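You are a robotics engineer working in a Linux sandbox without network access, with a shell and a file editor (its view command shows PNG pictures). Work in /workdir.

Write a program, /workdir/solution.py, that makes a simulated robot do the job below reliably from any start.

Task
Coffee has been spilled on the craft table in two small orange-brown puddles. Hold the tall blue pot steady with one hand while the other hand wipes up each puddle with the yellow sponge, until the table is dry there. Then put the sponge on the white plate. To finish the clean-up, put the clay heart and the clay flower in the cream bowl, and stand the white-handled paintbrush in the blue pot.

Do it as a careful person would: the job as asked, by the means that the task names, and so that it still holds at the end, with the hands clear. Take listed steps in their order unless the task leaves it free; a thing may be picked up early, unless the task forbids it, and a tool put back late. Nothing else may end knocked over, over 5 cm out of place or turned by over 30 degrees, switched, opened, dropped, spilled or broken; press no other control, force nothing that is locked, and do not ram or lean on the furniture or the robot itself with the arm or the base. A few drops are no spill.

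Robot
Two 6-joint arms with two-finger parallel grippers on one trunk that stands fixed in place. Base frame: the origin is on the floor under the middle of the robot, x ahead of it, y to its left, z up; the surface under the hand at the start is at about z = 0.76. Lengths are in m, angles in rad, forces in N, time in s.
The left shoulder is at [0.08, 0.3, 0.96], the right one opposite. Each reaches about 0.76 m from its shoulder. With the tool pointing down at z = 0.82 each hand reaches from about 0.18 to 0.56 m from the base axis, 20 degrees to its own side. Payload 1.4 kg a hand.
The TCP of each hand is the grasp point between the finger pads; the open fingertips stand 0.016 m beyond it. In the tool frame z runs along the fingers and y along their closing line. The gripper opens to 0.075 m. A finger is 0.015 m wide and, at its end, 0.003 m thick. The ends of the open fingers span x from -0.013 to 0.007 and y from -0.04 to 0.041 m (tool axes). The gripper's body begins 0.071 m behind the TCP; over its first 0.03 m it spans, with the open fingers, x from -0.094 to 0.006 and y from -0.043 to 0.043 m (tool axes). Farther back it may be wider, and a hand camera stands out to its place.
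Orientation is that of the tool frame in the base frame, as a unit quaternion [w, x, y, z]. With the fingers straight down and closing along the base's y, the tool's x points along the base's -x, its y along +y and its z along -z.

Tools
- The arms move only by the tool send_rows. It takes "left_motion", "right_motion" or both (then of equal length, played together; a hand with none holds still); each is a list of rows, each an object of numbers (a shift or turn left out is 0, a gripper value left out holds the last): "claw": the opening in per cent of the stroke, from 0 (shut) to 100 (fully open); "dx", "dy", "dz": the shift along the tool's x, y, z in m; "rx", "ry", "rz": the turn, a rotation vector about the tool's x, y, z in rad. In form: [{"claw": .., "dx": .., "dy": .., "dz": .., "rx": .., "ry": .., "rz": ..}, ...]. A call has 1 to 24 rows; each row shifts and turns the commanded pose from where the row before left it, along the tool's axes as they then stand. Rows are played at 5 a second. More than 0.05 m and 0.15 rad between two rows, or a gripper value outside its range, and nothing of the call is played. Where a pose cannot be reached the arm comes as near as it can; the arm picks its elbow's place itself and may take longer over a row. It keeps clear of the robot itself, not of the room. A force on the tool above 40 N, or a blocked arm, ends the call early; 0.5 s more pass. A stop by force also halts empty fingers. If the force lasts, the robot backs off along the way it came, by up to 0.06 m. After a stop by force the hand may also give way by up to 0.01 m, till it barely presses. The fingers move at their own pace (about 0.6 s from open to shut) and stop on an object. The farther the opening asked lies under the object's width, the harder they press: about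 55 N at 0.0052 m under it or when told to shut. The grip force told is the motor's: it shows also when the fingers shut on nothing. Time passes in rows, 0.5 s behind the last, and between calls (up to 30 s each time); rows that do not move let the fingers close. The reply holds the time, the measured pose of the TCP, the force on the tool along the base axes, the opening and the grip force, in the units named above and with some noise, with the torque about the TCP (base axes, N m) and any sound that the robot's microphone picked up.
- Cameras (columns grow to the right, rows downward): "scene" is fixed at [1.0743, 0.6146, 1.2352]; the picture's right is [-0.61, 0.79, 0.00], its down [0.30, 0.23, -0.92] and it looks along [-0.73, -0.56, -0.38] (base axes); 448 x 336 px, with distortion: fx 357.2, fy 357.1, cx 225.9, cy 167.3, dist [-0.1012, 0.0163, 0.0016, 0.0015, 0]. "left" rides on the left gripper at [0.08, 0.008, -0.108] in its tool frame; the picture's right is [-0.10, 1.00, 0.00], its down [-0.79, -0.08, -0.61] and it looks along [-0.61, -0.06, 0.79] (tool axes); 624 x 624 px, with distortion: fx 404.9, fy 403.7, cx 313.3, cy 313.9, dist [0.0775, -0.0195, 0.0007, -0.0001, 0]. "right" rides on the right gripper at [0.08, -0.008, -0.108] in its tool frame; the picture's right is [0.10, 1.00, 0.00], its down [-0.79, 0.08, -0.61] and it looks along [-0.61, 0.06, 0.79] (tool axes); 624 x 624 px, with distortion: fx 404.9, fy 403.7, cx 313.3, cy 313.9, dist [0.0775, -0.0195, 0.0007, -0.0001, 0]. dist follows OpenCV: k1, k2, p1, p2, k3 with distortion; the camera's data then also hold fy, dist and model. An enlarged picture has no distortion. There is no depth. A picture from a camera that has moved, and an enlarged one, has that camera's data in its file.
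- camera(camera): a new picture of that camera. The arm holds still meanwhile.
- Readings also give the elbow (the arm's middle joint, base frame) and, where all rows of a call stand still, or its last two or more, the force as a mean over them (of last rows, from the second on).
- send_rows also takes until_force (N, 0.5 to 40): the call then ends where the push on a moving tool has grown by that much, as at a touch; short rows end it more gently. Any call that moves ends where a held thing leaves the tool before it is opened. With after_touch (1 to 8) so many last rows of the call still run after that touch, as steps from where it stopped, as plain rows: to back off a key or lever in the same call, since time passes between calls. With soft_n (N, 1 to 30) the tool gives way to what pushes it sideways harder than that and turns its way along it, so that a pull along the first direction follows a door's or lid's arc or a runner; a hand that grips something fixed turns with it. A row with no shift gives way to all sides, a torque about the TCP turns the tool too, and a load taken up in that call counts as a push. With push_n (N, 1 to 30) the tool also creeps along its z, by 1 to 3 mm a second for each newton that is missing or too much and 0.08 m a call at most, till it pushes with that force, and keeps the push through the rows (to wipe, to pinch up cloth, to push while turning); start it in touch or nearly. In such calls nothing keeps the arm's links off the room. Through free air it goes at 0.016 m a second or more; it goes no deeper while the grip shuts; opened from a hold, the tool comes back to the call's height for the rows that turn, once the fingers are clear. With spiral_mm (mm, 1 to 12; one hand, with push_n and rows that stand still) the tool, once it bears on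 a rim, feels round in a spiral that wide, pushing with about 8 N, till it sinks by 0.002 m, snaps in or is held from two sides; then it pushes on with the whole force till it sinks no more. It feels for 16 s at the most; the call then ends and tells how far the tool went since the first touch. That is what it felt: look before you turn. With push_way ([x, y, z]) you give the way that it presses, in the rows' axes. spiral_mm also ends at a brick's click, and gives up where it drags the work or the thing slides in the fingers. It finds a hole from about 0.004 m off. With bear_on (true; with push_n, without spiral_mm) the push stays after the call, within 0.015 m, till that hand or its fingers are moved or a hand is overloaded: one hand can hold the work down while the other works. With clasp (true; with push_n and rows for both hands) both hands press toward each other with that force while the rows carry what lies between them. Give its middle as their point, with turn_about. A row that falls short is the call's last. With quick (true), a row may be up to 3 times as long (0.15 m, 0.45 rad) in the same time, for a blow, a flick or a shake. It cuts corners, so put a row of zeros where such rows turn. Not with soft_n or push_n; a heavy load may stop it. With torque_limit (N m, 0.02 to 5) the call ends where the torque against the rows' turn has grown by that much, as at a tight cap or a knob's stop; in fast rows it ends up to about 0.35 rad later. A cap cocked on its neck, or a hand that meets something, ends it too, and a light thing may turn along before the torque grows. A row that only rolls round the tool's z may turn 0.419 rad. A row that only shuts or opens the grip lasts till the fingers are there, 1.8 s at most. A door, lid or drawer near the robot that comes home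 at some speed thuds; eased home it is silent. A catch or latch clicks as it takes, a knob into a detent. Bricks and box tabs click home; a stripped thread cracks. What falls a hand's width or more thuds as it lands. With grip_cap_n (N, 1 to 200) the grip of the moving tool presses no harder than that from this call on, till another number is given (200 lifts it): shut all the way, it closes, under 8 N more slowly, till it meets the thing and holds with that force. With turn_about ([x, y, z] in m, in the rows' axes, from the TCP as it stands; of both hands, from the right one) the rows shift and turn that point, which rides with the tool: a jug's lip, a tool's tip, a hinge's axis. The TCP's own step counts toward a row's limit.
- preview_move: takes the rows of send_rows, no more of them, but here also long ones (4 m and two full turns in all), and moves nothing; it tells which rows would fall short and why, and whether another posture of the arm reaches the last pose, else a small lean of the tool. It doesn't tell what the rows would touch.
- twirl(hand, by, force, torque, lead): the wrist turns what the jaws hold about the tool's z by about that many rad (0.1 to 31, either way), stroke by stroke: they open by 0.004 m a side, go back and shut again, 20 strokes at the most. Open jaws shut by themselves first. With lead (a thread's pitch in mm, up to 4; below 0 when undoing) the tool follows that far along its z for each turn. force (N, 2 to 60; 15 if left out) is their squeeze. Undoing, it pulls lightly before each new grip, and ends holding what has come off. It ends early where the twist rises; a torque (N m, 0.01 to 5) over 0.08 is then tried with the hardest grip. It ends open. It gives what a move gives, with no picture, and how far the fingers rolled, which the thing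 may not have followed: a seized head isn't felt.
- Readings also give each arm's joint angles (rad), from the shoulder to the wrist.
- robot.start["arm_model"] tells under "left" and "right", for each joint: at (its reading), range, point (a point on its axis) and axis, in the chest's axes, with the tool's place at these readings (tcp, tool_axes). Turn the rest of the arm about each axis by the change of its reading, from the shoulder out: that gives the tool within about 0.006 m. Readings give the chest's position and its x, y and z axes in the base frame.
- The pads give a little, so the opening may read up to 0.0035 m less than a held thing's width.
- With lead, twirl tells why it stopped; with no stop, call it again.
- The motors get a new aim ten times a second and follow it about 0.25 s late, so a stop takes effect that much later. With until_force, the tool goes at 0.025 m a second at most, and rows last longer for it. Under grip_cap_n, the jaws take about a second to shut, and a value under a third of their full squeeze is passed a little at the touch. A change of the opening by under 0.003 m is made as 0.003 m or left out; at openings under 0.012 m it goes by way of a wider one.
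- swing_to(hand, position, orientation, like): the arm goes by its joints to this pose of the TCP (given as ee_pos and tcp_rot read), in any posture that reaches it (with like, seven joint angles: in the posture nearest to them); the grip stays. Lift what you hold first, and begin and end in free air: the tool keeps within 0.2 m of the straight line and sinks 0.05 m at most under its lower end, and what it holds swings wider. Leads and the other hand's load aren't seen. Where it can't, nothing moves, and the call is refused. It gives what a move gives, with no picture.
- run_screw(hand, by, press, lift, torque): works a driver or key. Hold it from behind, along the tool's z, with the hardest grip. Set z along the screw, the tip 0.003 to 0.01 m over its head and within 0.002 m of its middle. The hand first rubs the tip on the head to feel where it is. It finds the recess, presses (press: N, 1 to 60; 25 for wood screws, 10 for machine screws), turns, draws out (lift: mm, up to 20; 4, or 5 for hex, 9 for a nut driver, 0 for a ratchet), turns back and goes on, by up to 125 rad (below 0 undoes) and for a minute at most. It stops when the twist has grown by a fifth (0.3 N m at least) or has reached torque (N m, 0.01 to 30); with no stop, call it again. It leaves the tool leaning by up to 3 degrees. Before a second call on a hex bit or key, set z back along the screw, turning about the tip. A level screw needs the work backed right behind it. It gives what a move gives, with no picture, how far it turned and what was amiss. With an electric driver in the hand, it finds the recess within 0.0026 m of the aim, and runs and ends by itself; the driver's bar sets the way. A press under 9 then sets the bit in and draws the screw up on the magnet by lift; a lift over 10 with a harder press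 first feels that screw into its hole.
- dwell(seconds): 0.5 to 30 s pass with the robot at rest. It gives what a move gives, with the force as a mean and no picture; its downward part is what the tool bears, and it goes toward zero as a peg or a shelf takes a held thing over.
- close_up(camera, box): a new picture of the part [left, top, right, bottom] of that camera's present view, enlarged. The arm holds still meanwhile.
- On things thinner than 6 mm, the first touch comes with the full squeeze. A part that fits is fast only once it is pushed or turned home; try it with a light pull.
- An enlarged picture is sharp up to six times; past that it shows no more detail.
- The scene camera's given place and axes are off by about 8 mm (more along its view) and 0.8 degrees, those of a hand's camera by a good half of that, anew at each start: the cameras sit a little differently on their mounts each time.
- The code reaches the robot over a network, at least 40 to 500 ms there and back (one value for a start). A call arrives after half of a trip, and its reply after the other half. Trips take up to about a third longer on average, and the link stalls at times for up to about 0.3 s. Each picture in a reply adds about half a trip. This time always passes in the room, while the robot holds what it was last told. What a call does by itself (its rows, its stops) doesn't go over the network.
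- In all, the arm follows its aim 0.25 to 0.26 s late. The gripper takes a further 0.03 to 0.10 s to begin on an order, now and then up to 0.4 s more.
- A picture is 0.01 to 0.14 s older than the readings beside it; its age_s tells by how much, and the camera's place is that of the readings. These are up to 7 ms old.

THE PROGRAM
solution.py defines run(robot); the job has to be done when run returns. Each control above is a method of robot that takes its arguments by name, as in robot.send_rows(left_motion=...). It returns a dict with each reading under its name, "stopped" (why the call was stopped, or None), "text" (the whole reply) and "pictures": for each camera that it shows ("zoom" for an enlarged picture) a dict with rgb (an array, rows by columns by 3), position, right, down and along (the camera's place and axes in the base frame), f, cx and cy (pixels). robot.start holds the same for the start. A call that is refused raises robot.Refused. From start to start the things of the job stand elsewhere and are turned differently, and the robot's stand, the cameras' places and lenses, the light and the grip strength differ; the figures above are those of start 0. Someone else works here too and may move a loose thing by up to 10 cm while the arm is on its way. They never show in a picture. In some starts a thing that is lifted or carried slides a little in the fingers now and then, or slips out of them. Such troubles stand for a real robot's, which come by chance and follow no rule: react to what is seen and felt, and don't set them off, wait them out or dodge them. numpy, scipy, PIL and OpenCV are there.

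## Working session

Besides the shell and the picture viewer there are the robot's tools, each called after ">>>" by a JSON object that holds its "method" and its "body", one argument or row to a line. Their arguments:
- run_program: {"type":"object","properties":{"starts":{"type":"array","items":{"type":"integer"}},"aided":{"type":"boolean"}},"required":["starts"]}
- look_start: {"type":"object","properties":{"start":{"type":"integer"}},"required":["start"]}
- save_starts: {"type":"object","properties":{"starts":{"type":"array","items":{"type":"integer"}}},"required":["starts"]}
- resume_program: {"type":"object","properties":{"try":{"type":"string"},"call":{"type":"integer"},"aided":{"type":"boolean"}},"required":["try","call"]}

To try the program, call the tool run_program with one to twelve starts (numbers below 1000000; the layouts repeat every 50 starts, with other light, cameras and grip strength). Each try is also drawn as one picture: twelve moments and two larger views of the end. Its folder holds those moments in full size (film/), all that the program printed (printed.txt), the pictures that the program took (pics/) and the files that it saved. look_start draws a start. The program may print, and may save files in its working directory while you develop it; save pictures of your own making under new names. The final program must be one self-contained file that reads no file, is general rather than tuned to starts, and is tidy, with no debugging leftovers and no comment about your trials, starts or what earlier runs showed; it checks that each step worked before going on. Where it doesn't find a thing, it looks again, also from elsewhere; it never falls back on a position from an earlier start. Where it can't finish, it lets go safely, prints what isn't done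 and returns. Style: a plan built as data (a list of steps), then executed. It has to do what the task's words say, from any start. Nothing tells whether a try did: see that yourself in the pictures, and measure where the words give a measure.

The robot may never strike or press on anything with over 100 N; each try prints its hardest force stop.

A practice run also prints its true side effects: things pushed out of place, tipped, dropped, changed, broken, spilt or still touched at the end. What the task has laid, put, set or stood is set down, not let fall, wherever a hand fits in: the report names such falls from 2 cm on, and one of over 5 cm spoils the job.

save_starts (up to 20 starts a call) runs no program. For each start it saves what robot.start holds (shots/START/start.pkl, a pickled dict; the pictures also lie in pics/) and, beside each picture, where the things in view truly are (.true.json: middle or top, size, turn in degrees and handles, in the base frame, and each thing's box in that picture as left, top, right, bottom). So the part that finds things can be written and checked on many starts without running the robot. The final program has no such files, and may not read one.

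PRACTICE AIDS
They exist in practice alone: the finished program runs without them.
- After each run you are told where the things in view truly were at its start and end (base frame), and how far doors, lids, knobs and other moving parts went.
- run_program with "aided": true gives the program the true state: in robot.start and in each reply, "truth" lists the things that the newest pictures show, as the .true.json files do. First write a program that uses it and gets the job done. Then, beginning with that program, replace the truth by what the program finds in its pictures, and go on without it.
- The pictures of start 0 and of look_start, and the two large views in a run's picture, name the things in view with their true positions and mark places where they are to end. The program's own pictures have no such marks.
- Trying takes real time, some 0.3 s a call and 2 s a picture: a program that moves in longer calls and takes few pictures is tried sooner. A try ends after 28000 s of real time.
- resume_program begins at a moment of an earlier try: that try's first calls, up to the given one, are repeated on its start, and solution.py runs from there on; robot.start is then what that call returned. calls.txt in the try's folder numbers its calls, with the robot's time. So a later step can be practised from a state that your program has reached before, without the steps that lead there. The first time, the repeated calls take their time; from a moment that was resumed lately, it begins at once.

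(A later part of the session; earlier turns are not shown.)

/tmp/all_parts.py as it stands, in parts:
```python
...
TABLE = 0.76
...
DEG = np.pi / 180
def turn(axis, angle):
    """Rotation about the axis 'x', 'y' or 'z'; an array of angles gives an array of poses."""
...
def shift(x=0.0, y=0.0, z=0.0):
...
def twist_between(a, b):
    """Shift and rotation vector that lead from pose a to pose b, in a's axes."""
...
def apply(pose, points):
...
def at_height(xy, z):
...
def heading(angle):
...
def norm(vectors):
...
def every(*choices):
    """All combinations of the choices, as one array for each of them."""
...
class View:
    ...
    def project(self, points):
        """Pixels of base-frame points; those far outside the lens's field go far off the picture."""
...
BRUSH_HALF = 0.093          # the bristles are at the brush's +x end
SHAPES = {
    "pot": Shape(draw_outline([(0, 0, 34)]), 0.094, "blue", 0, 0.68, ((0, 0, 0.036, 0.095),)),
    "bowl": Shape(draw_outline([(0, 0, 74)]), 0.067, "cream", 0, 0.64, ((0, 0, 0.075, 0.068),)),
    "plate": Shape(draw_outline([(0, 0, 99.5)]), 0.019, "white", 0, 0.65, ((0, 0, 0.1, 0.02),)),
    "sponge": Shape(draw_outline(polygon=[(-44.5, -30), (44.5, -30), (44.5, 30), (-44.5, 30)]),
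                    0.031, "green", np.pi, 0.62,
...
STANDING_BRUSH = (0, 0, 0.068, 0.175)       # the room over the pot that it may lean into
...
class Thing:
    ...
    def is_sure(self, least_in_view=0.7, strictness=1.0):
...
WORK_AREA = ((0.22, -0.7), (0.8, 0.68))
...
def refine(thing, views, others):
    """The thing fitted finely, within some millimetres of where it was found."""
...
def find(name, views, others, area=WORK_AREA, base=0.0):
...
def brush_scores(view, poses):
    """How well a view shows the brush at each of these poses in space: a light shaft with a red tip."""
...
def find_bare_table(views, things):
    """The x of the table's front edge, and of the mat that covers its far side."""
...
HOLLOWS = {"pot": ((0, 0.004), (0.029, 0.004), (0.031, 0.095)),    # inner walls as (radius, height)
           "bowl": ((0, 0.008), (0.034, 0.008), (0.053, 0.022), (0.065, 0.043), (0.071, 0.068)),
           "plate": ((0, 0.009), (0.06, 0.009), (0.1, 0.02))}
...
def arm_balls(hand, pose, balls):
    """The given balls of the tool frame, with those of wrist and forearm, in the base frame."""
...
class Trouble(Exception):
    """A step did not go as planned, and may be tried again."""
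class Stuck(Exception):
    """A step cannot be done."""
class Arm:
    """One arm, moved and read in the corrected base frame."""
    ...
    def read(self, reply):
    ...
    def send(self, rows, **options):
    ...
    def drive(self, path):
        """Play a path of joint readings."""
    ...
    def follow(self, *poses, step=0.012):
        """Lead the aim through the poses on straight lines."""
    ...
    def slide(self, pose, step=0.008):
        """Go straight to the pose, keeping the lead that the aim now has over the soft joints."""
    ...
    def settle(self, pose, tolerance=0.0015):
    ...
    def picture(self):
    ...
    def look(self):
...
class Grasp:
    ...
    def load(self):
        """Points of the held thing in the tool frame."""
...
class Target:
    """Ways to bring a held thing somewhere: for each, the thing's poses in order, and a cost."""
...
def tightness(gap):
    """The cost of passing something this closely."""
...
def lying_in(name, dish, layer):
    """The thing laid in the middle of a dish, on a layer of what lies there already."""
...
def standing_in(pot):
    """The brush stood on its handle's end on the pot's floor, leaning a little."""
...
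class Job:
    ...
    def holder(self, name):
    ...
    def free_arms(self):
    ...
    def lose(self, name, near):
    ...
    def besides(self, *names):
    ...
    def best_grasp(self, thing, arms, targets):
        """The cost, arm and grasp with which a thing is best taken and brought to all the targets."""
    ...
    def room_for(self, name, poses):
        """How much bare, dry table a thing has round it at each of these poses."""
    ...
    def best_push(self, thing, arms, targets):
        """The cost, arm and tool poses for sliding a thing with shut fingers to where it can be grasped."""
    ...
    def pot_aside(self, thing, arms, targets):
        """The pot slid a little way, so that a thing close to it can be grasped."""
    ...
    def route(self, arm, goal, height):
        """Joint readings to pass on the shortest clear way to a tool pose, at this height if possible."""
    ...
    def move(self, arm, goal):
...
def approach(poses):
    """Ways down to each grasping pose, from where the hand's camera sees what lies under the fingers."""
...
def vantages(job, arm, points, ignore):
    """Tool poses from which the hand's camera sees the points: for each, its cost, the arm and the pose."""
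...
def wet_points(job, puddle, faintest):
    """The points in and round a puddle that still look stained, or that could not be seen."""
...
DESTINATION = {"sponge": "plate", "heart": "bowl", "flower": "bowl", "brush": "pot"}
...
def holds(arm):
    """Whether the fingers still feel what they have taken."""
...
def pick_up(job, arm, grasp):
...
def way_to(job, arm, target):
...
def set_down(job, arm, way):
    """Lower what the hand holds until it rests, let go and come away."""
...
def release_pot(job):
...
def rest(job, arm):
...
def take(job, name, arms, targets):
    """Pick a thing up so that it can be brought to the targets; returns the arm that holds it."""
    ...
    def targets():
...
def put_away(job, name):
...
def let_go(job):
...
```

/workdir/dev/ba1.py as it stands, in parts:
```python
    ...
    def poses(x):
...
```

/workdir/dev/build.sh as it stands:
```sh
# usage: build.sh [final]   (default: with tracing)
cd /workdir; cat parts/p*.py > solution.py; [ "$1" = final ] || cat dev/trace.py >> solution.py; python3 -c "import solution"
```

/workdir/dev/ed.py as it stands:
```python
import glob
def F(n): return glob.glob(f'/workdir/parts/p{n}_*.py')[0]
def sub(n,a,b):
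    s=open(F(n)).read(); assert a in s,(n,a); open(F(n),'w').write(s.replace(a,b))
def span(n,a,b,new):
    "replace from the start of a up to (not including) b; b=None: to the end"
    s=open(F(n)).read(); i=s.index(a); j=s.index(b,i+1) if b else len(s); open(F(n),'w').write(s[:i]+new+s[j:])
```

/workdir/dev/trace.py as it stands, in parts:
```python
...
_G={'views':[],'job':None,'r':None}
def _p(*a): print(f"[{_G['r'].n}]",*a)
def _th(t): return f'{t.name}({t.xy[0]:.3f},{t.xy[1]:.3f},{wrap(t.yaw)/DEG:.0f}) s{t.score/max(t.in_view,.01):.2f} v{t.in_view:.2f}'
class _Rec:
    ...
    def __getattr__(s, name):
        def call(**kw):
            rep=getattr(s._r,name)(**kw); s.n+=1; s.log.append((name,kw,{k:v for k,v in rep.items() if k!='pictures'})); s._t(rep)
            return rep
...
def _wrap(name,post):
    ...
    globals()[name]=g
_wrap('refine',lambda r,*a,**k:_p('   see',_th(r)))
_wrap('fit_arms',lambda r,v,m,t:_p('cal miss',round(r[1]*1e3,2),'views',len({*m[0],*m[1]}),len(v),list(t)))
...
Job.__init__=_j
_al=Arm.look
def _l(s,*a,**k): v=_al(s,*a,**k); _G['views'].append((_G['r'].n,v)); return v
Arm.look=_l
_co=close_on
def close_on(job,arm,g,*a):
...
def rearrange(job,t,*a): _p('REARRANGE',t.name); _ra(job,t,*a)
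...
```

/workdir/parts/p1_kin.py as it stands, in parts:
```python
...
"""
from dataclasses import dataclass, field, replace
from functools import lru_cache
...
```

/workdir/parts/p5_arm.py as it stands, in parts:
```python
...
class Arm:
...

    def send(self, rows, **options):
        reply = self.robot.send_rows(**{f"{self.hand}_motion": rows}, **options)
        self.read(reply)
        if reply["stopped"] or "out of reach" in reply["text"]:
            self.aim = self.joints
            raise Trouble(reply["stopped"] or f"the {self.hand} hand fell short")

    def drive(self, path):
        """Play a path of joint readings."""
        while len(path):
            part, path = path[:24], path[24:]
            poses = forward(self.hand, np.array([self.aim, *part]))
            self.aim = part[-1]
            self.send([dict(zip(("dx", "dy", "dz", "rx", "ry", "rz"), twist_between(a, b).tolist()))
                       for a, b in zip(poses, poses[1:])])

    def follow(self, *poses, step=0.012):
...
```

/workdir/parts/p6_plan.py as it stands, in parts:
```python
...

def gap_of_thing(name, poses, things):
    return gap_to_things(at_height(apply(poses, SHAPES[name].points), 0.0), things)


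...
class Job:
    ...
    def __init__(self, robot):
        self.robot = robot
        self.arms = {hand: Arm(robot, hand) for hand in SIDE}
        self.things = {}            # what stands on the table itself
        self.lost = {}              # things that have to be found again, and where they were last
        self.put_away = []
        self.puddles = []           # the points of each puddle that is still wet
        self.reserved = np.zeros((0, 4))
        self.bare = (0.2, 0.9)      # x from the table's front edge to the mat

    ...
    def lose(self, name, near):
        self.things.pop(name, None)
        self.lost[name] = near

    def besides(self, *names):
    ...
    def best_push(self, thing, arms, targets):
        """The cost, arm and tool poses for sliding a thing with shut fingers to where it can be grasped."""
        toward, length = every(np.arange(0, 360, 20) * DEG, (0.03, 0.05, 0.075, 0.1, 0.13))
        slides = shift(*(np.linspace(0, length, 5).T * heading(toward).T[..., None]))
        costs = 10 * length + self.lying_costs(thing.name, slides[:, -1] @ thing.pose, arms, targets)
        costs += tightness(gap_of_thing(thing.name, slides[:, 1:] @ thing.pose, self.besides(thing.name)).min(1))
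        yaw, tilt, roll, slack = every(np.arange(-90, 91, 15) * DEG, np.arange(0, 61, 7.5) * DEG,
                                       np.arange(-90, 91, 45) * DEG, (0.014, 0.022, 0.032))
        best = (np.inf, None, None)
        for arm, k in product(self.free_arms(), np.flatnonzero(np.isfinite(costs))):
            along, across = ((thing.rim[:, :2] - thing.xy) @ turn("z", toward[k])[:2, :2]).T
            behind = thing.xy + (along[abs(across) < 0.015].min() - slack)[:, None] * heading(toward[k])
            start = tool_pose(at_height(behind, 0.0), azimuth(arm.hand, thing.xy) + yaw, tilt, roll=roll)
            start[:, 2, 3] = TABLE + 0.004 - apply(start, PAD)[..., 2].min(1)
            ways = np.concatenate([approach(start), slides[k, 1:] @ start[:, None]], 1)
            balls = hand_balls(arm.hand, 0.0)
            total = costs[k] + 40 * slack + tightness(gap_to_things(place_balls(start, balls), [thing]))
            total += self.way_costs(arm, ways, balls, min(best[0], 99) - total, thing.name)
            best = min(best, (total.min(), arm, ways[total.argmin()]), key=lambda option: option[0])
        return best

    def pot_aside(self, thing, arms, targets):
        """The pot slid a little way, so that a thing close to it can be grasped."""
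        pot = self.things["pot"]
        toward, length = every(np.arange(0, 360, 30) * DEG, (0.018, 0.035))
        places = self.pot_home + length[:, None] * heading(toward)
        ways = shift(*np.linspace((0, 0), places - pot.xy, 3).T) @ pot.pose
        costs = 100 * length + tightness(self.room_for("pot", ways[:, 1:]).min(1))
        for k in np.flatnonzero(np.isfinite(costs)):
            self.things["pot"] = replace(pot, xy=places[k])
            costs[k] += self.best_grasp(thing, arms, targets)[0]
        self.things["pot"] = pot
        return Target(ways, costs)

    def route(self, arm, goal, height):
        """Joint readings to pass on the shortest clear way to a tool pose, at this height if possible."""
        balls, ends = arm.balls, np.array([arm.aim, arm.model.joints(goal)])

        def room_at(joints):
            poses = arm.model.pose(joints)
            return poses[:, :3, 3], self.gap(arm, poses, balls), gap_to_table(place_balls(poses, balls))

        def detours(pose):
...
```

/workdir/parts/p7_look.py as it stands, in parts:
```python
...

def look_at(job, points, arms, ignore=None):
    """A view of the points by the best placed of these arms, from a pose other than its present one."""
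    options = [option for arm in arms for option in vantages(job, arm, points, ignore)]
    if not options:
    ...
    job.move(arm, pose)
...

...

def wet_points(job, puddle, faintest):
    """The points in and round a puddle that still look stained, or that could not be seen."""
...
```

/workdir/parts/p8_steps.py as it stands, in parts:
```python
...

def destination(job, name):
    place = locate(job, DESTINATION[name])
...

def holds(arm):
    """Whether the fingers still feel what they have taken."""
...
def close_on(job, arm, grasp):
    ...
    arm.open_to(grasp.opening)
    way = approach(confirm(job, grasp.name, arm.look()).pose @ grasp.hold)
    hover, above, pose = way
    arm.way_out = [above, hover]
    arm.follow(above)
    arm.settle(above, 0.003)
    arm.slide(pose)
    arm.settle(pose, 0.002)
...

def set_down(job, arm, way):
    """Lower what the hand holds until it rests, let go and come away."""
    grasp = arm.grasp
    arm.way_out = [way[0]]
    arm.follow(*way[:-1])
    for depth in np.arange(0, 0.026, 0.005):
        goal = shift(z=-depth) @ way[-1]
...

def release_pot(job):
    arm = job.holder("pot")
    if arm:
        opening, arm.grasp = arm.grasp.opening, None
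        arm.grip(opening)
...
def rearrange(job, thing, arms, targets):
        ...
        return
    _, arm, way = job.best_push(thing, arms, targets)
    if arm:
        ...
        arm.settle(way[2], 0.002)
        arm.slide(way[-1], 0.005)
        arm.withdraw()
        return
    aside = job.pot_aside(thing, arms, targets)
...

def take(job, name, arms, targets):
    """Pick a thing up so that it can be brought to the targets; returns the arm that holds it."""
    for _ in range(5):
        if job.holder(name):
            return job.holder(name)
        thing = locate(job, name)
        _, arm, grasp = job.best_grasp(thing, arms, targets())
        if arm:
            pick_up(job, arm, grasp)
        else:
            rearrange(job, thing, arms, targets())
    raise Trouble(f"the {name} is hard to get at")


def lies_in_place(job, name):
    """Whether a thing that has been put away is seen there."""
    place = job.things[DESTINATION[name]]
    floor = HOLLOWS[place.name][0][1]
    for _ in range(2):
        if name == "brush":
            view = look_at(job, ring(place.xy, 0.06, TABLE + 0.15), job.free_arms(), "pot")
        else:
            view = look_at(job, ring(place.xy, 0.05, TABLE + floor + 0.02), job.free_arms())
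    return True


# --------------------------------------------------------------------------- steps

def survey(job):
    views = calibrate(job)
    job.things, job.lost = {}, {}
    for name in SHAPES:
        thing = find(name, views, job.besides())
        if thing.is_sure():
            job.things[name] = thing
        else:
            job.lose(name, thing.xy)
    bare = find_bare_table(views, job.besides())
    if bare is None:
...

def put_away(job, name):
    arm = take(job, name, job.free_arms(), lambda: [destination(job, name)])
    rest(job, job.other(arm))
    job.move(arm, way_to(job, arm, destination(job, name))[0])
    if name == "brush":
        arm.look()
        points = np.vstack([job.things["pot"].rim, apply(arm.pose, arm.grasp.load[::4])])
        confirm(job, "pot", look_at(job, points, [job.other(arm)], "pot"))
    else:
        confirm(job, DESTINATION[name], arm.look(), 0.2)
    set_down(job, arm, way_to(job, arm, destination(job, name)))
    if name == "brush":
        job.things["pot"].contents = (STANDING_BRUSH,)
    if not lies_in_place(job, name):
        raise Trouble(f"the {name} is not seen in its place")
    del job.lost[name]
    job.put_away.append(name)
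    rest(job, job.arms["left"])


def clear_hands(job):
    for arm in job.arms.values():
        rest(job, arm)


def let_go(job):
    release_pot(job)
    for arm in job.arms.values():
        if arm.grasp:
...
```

View /tmp/a.png

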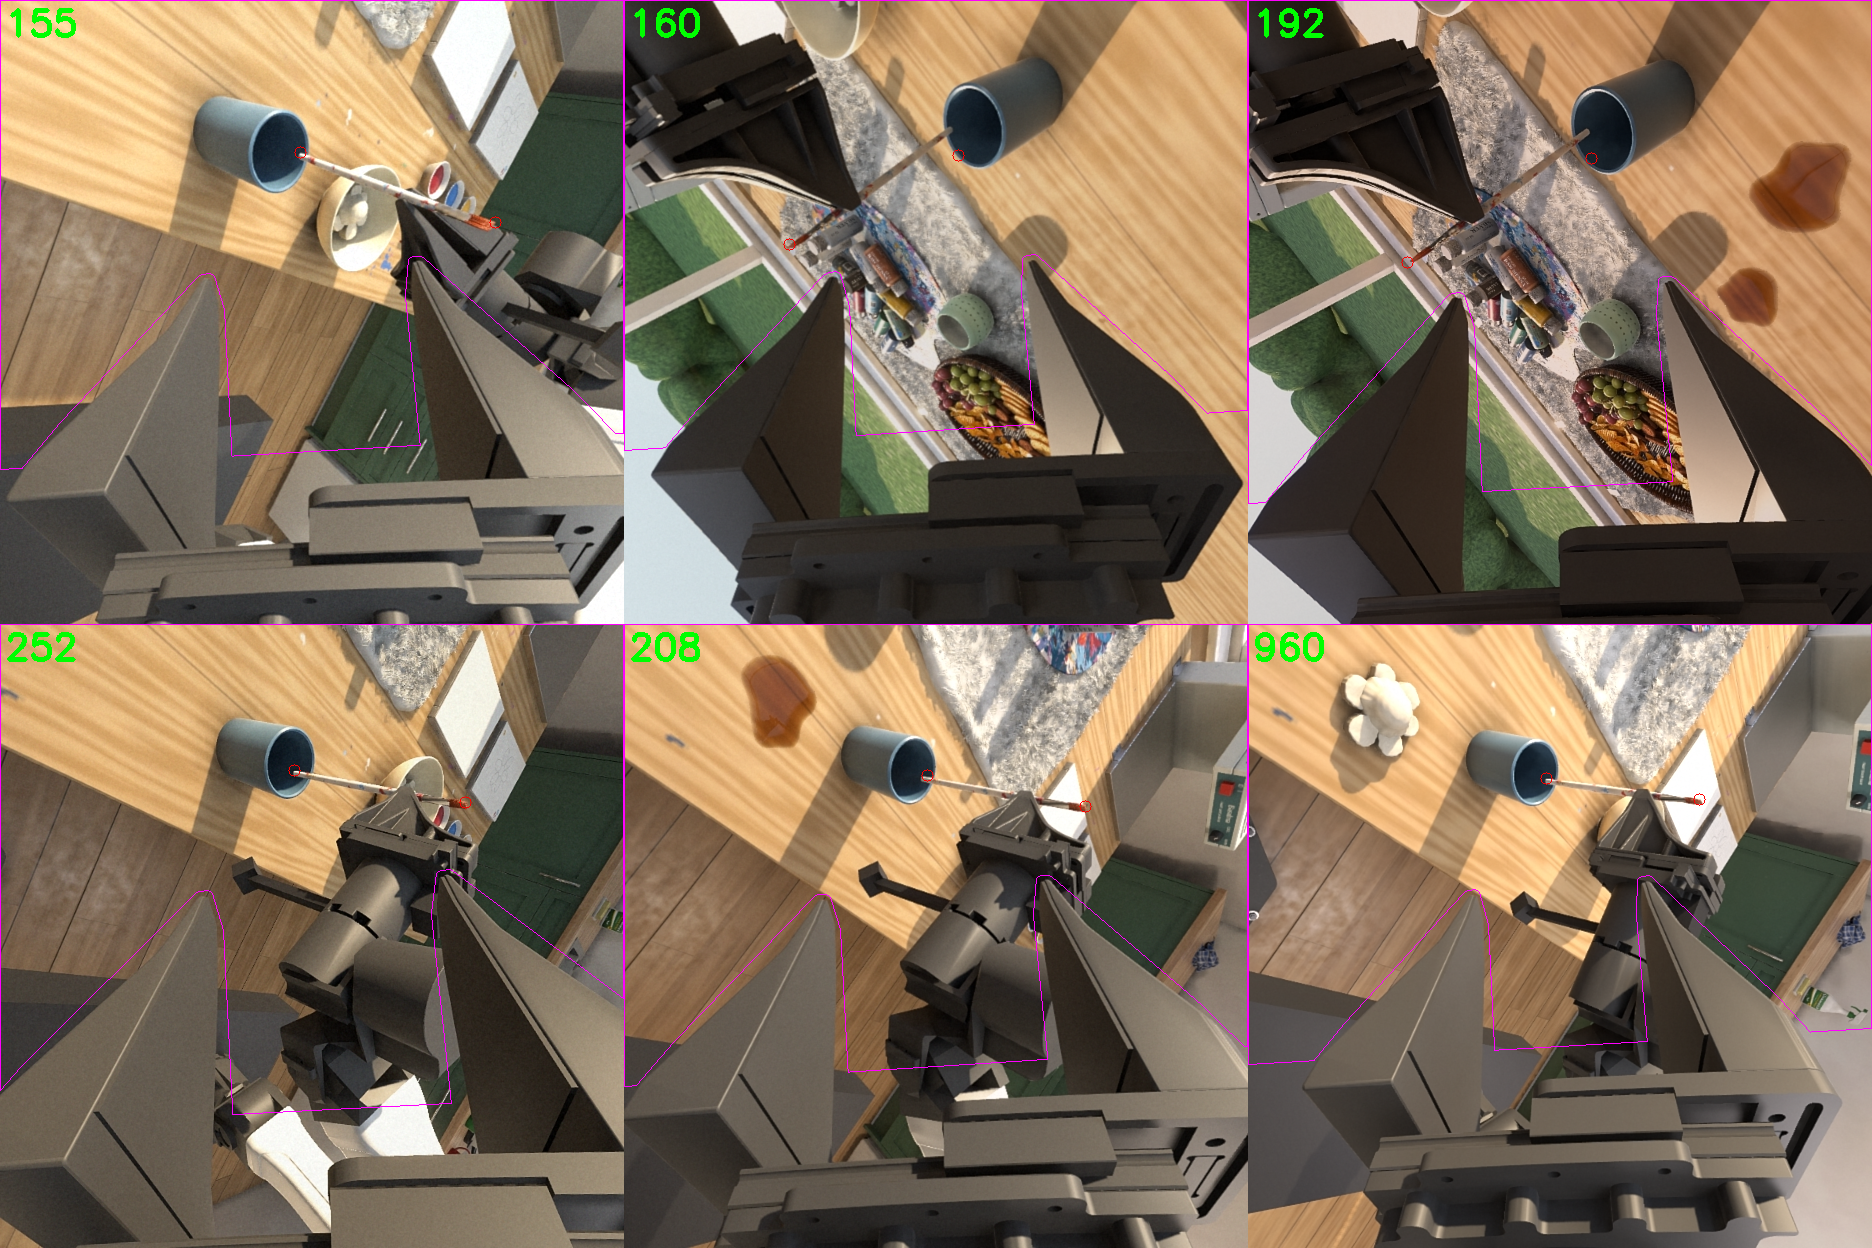

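```bash
cd /workdir/dev && python3 - <<'E'
from ed import *
sub(1,"from dataclasses import dataclass, field, replace","from collections import Counter\nfrom dataclasses import dataclass, replace")
# arm: a grip is judged by the readings alone
span(5,"    def send(","    def drive(",'''    def send(self, rows, **options):
        reply = self.robot.send_rows(**{f"{self.hand}_motion": rows}, **options)
        self.read(reply)
        hitch = reply["stopped"] or "out of reach" in reply["text"] and f"the {self.hand} hand fell short"
        if hitch:
            self.aim = self.joints
        return hitch

''')
sub(5,'''            self.send([dict(zip(("dx", "dy", "dz", "rx", "ry", "rz"), twist_between(a, b).tolist()))
                       for a, b in zip(poses, poses[1:])])
''','''            hitch = self.send([dict(zip(("dx", "dy", "dz", "rx", "ry", "rz"), twist_between(a, b).tolist()))
                               for a, b in zip(poses, poses[1:])])
            if hitch:
                raise Trouble(hitch)
''')
sub(6,'''        self.things = {}            # what stands on the table itself
        self.lost = {}              # things that have to be found again, and where they were last
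''','''        self.things = {}            # what stands on the table itself
        self.lost = {}              # things that have to be found again, and where they may be
        self.doubts = Counter()     # how often in a row a close view has not shown a thing
        self.pot_home = None
''')
sub(6,'''        self.things.pop(name, None)
        self.lost[name] = near
''','''        self.things[name] = replace(self.things.get(name, Thing(name, near, 0.0)), xy=near)
        self.lost[name] = near
''')
sub(6,'''            ways = np.concatenate([approach(start), slides[k, 1:] @ start[:, None]], 1)
''','''            touch = shift(*(slack - 0.004) * heading(toward[k])[:, None]) @ start
            ways = np.concatenate([approach(start), slides[k, 1:] @ touch[:, None]], 1)
''')
span(6,"    def pot_aside(","    def route(",'''    def pot_aside(self, thing, arms, targets):
        """The pot slid to about where it stood at first, so that it is out of a thing's way."""
        pot = self.things["pot"]
        toward, length = every(np.arange(0, 360, 30) * DEG, (0.018, 0.035))
        places = self.pot_home + length[:, None] * heading(toward)
        ways = shift(*np.linspace((0, 0), places - pot.xy, 4).T) @ pot.pose
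        costs = (100 * length + tightness(self.room_for("pot", ways[:, -1]))
                 + tightness(gap_of_thing("pot", ways[:, 1:], self.besides("pot")).min(1)))
        for k in np.flatnonzero(np.isfinite(costs)):
            self.things["pot"] = replace(pot, xy=places[k])
            costs[k] += self.best_grasp(thing, arms, targets())[0]
        self.things["pot"] = pot
        return Target(ways, costs)

''')
span(7,"def look_at(","def wet_points(",'''def look(job, arm):
    """A view by one hand's camera, without what the other arm hides in it."""
    view, other = arm.locate(arm.picture()), job.other(arm)
    for *centre, radius in arm_balls(other.hand, other.pose, other.balls):
        depth = (centre - view.pose[:3, 3]) @ view.pose[:3, 2]
        if depth > 0.05:
            pixel = view.project(np.array(centre)).astype(int).tolist()
            cv2.circle(view.free, pixel, round(view.focal[0] * (radius + 0.008) / depth), 0, -1)
    return view


def look_at(job, points, arms, ignore=None):
    """A view of the points by the best placed of these arms, from a pose other than its present one."""
    options = [option for arm in arms for option in vantages(job, arm, points, ignore)]
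    if not options:
        raise Trouble("no hand can get a view")
    _, arm, pose = min(options, key=lambda option: option[0])
    job.move(arm, pose)
    return look(job, arm)


def ring(xy, radius, z):
    return at_height(xy + radius * heading(np.linspace(0, 2 * np.pi, 16, endpoint=False)), z)


def disc(xy, radius, z):
    return np.vstack([ring(xy, radius, z), ring(xy, radius / 2, z)[::2]])


def locate(job, name):
    """A thing's place; if that is not known, it is sought where it may be, round about, and all over."""
    if name not in job.lost:
        return job.things[name]
    shape, near = SHAPES[name], job.lost[name]
    others = job.besides(*job.lost, *["plate"] * (name == "sponge"))
    across = sorted(np.arange(-0.5, 0.55, 0.2), key=lambda y: abs(y - near[1]))
    for place in [near, near, *ring(near, 0.1, 0)[::4, :2], *((np.mean(job.bare), y) for y in across)]:
        place = np.clip(place, *WORK_AREA)
        for _ in range(2):
            view = look_at(job, disc(place, shape.size + 0.025, TABLE + shape.level), job.free_arms(), name)
            thing = find(name, [view], others, (place - 0.24, place + 0.24))
            if thing.is_sure(0.97 if name == "brush" else 0.75):
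                if name == "sponge" and gap_of_thing(name, thing.pose, [job.things["plate"]]) < -0.015:
                    thing.base = HOLLOWS["plate"][0][1]
                del job.lost[name]
                job.things[name] = thing
                return thing
            if not thing.is_sure(0.5, 0.8):
                break
            place = thing.xy            # a likely but unsure find gets a look of its own
    raise Stuck(f"the {name} is nowhere to be seen")


def confirm(job, name, view):
    """Check that a thing is still where it was, and take its exact place if the view shows enough of it."""
    known, others, reach = job.things[name], job.besides(name), SHAPES[name].size + 0.1
    here = refine(known, [view], others)
    best = find(name, [view], others, (known.xy - reach, known.xy + reach), known.base)
    elsewhere = (best.is_sure(0.45) and best.score > here.score + 0.08 * (1 + job.doubts[name])
                 and norm(best.xy - here.xy) > 0.006)
    if elsewhere or here.in_view > 0.15 and not here.is_sure(0.15, 0.8 - 0.2 * job.doubts[name]):
        job.doubts[name] += 1
        job.lose(name, best.xy if elsewhere else known.xy)
        raise Trouble(f"the {name} is not seen where it was")
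    if here.in_view > 0.6:
        job.things[name] = here
    return job.things[name]


''')
sub(6,"# how often in a row a close view has not shown a thing","# how often a close view has not shown a thing")
sub(6,"def gap_of_thing(",'''def leaning_in(pot):
    """The poses in which the brush may come to rest against the pot's rim."""
    toward, lean, aside = every(np.arange(0, 360, 3) * DEG, np.arange(6, 36, 1.5) * DEG, (-0.004, 0, 0.004))
    rim = shift(*pot.xy, TABLE + SHAPES["pot"].level) @ turn("z", toward) @ shift(0.028, aside)
    return rim @ turn("y", lean - np.pi / 2) @ shift(BRUSH_HALF - 0.09 / np.cos(lean), 0, -SHAPES["brush"].level)


def gap_of_thing(''')
sub(8,'''    way = approach(confirm(job, grasp.name, arm.look()).pose @ grasp.hold)
    hover, above, pose = way
    arm.way_out = [above, hover]
    arm.follow(above)
    arm.settle(above, 0.003)
''','''    hover, above, pose = approach(confirm(job, grasp.name, look(job, arm)).pose @ grasp.hold)
    arm.way_out = [above, hover]
    arm.follow(above)
    arm.settle(above, 0.003)
    confirm(job, grasp.name, look(job, arm))
''')
sub(8,'''def set_down(job, arm, way):
    """Lower what the hand holds until it rests, let go and come away."""
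    grasp = arm.grasp
    arm.way_out = [way[0]]
    arm.follow(*way[:-1])
''','''def set_down(job, arm, way, check=lambda: None):
    """Lower what the hand holds until it rests, let go and come away; check is called on the way."""
    grasp = arm.grasp
    arm.way_out = [way[0]]
    for leg in (way[:2], way[2:-1]):
        arm.follow(*leg)
        check()
''')
sub(8,'''    release_pot(job)
    clear_hands(job)
    parking = job.parking(thing.name, arms, targets)
''','''    parking = job.parking(thing.name, arms, targets())
''')
sub(8,"job.best_push(thing, arms, targets)","job.best_push(thing, arms, targets())")
sub(8,"        arm.slide(way[-1], 0.005)\n","        arm.slide(way[-1], 0.005)\n        arm.slide(way[-1])\n")
span(8,"def take(","# ---------------------------------------------------------------------------",'''def take(job, name, arms, targets):
    """Pick a thing up so that it can be brought to what targets() lists; returns the arm that holds it."""
    for _ in range(6):
        if job.holder(name):
            return job.holder(name)
        thing, places = locate(job, name), targets()
        clear_hands(job)
        _, arm, grasp = job.best_grasp(thing, arms, places)
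        if arm:
            pick_up(job, arm, grasp)
        elif job.holder("pot"):
            release_pot(job)
        else:
            rearrange(job, thing, arms, targets)
    raise Stuck(f"the {name} is too hard to get at")


def lies_in_place(job, name):
    """Whether a thing that has been put away is seen there."""
    place = job.things[DESTINATION[name]]
    base = HOLLOWS[place.name][0][1] + filling(job, place)
    reach = SHAPES[place.name].size + SHAPES[name].size
    for _ in range(4):
        if name == "brush":
            view = look_at(job, disc(place.xy, 0.07, TABLE + 0.16), job.free_arms(), "pot")
            if brush_scores(view, leaning_in(place)).max() > 0.55:
                return True
        else:
            view = look_at(job, disc(place.xy, 0.05, TABLE + base + 0.02), job.free_arms())
            thing = find(name, [view], [], (place.xy - reach, place.xy + reach), base)
            if thing.is_sure(0.7, 0.87) and norm(thing.xy - place.xy) < 0.55 * SHAPES[place.name].size:
                return True
    return False


''')
span(8,"def destination(","def holds(",'''def filling(job, dish):
    return sum(SHAPES[name].level for name in job.put_away if DESTINATION[name] == dish.name)


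def destination(job, name):
    place = locate(job, DESTINATION[name])
    return standing_in(place) if name == "brush" else lying_in(name, place, filling(job, place))


''')
sub(8,'''        thing = find(name, views, job.besides())
''','''        thing = find(name, views, job.besides(*job.lost))
''')
sub(8,"find_bare_table(views, job.besides())","find_bare_table(views, job.besides(*job.lost))")
span(8,"def put_away(","def let_go(",'''def put_away(job, name):
    place = DESTINATION[name]
    arm = watcher = take(job, name, job.free_arms(), lambda: [destination(job, name)])
    target = destination(job, name)
    rest(job, job.other(arm))
    job.move(arm, way_to(job, arm, target)[0])
    if name == "brush":
        watcher = job.other(arm)
        view = look_at(job, np.vstack([job.things[place].rim, apply(arm.pose, arm.grasp.load[::4])]), [watcher], place)
    else:
        view = look(job, watcher)
    confirm(job, place, view)
    set_down(job, arm, way_to(job, arm, destination(job, name)), lambda: confirm(job, place, look(job, watcher)))
    if name == "brush":
        job.things[place].contents = (STANDING_BRUSH,)
    if not lies_in_place(job, name):
        job.lose(place, job.things[place].xy)
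        raise Trouble(f"the {name} is not seen in its place")
    del job.lost[name], job.things[name]
    job.put_away.append(name)


def clear_hands(job):
    for arm in job.free_arms():
        rest(job, arm)


''')
s=open('trace.py').read()
a=s.index('_al=Arm.look'); b=s.index('_co=close_on')
s=s[:a]+"_wrap('look',lambda v,*a:_G['views'].append((_G['r'].n,v)))\n_wrap('brush_scores',lambda r,*a:_p('   brush score',r.max().round(2)))\n"+s[b:]
s=s.replace("_wrap('refine',lambda r,*a,**k:_p('   see',_th(r)))","""def _see(r,*a,**k):
    o=_G.get('see')
    if not(o and o[0]==_G['r'].n and o[1].name==r.name and norm(o[1].xy-r.xy)<.003): _p('   see',_th(r))
    _G['see']=(_G['r'].n,r)
_wrap('refine',_see)""")
s=s.replace("rep=getattr(s._r,name)(**kw);","assert s.n<380,'too long'\n            rep=getattr(s._r,name)(**kw);")
open('trace.py','w').write(s)
E
sh build.sh; cd ..; sed -i 's/^order=.*//' dev/t_room.py; python3 dev/t_room.py | cut -c1-250 | sed -n '6,12p'; grep -n "_see" dev/trace.py | head -3
```

```text
16 flower at [ 0.681 -0.13 ] 180 pot [ 0.586 -0.099] bare [0.4  0.71] park n=243 4.5s NONE       0.0s | push inf 1.8s
18 flower at [ 0.625 -0.015] 69 pot [ 0.507 -0.073] bare [0.34 0.66] park n=205 6.0s l 5.4 t 45 0.0s -> [0.4507 0.06  ] 60 | push 6.9 3.1s right [-0.0135  0.0768] z-axis [ 0.39  0.59 -0.71]
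21 flower at [ 0.618 -0.034] -88 pot [ 0.511 -0.091] bare [0.34 0.66] park n=241 7.1s NONE       0.0s | push 7.0 3.8s right [-0.0465  0.0805] z-axis [ 0.61 -0.05 -0.79]
22 flower at [ 0.678 -0.139] -139 pot [ 0.55  -0.171] bare [0.4  0.71] park n=195 3.6s NONE       0.0s | push 8.3 2.0s right [-0.0205  0.1162] z-axis [ 0.68 -0.19 -0.71]
28 flower at [ 0.631 -0.18 ] 180 pot [ 0.534 -0.178] bare [0.34 0.66] park n=293 6.3s NONE       0.0s | push inf 3.1s
30 flower at [ 0.631 -0.18 ] 180 pot [ 0.536 -0.139] bare [0.34 0.66] park n=284 7.3s NONE       0.0s | push 7.2 3.4s right [-0.0274 -0.1556] z-axis [ 0.45  0.41 -0.79]
13 flower at [ 0.679 -0.022] -74 pot [ 0.544 -0.135] bare [0.4  0.71] park n=171 6.3s r 5.0 t 45 0.0s -> [ 0.5007 -0.    ] -60 | push 8.5 3.5s left [-0.0083 -0.0473] z-axis [ 0.77 -0.17 -0.61]
37:def _see(r,*a,**k):
41:_wrap('refine',_see)
```

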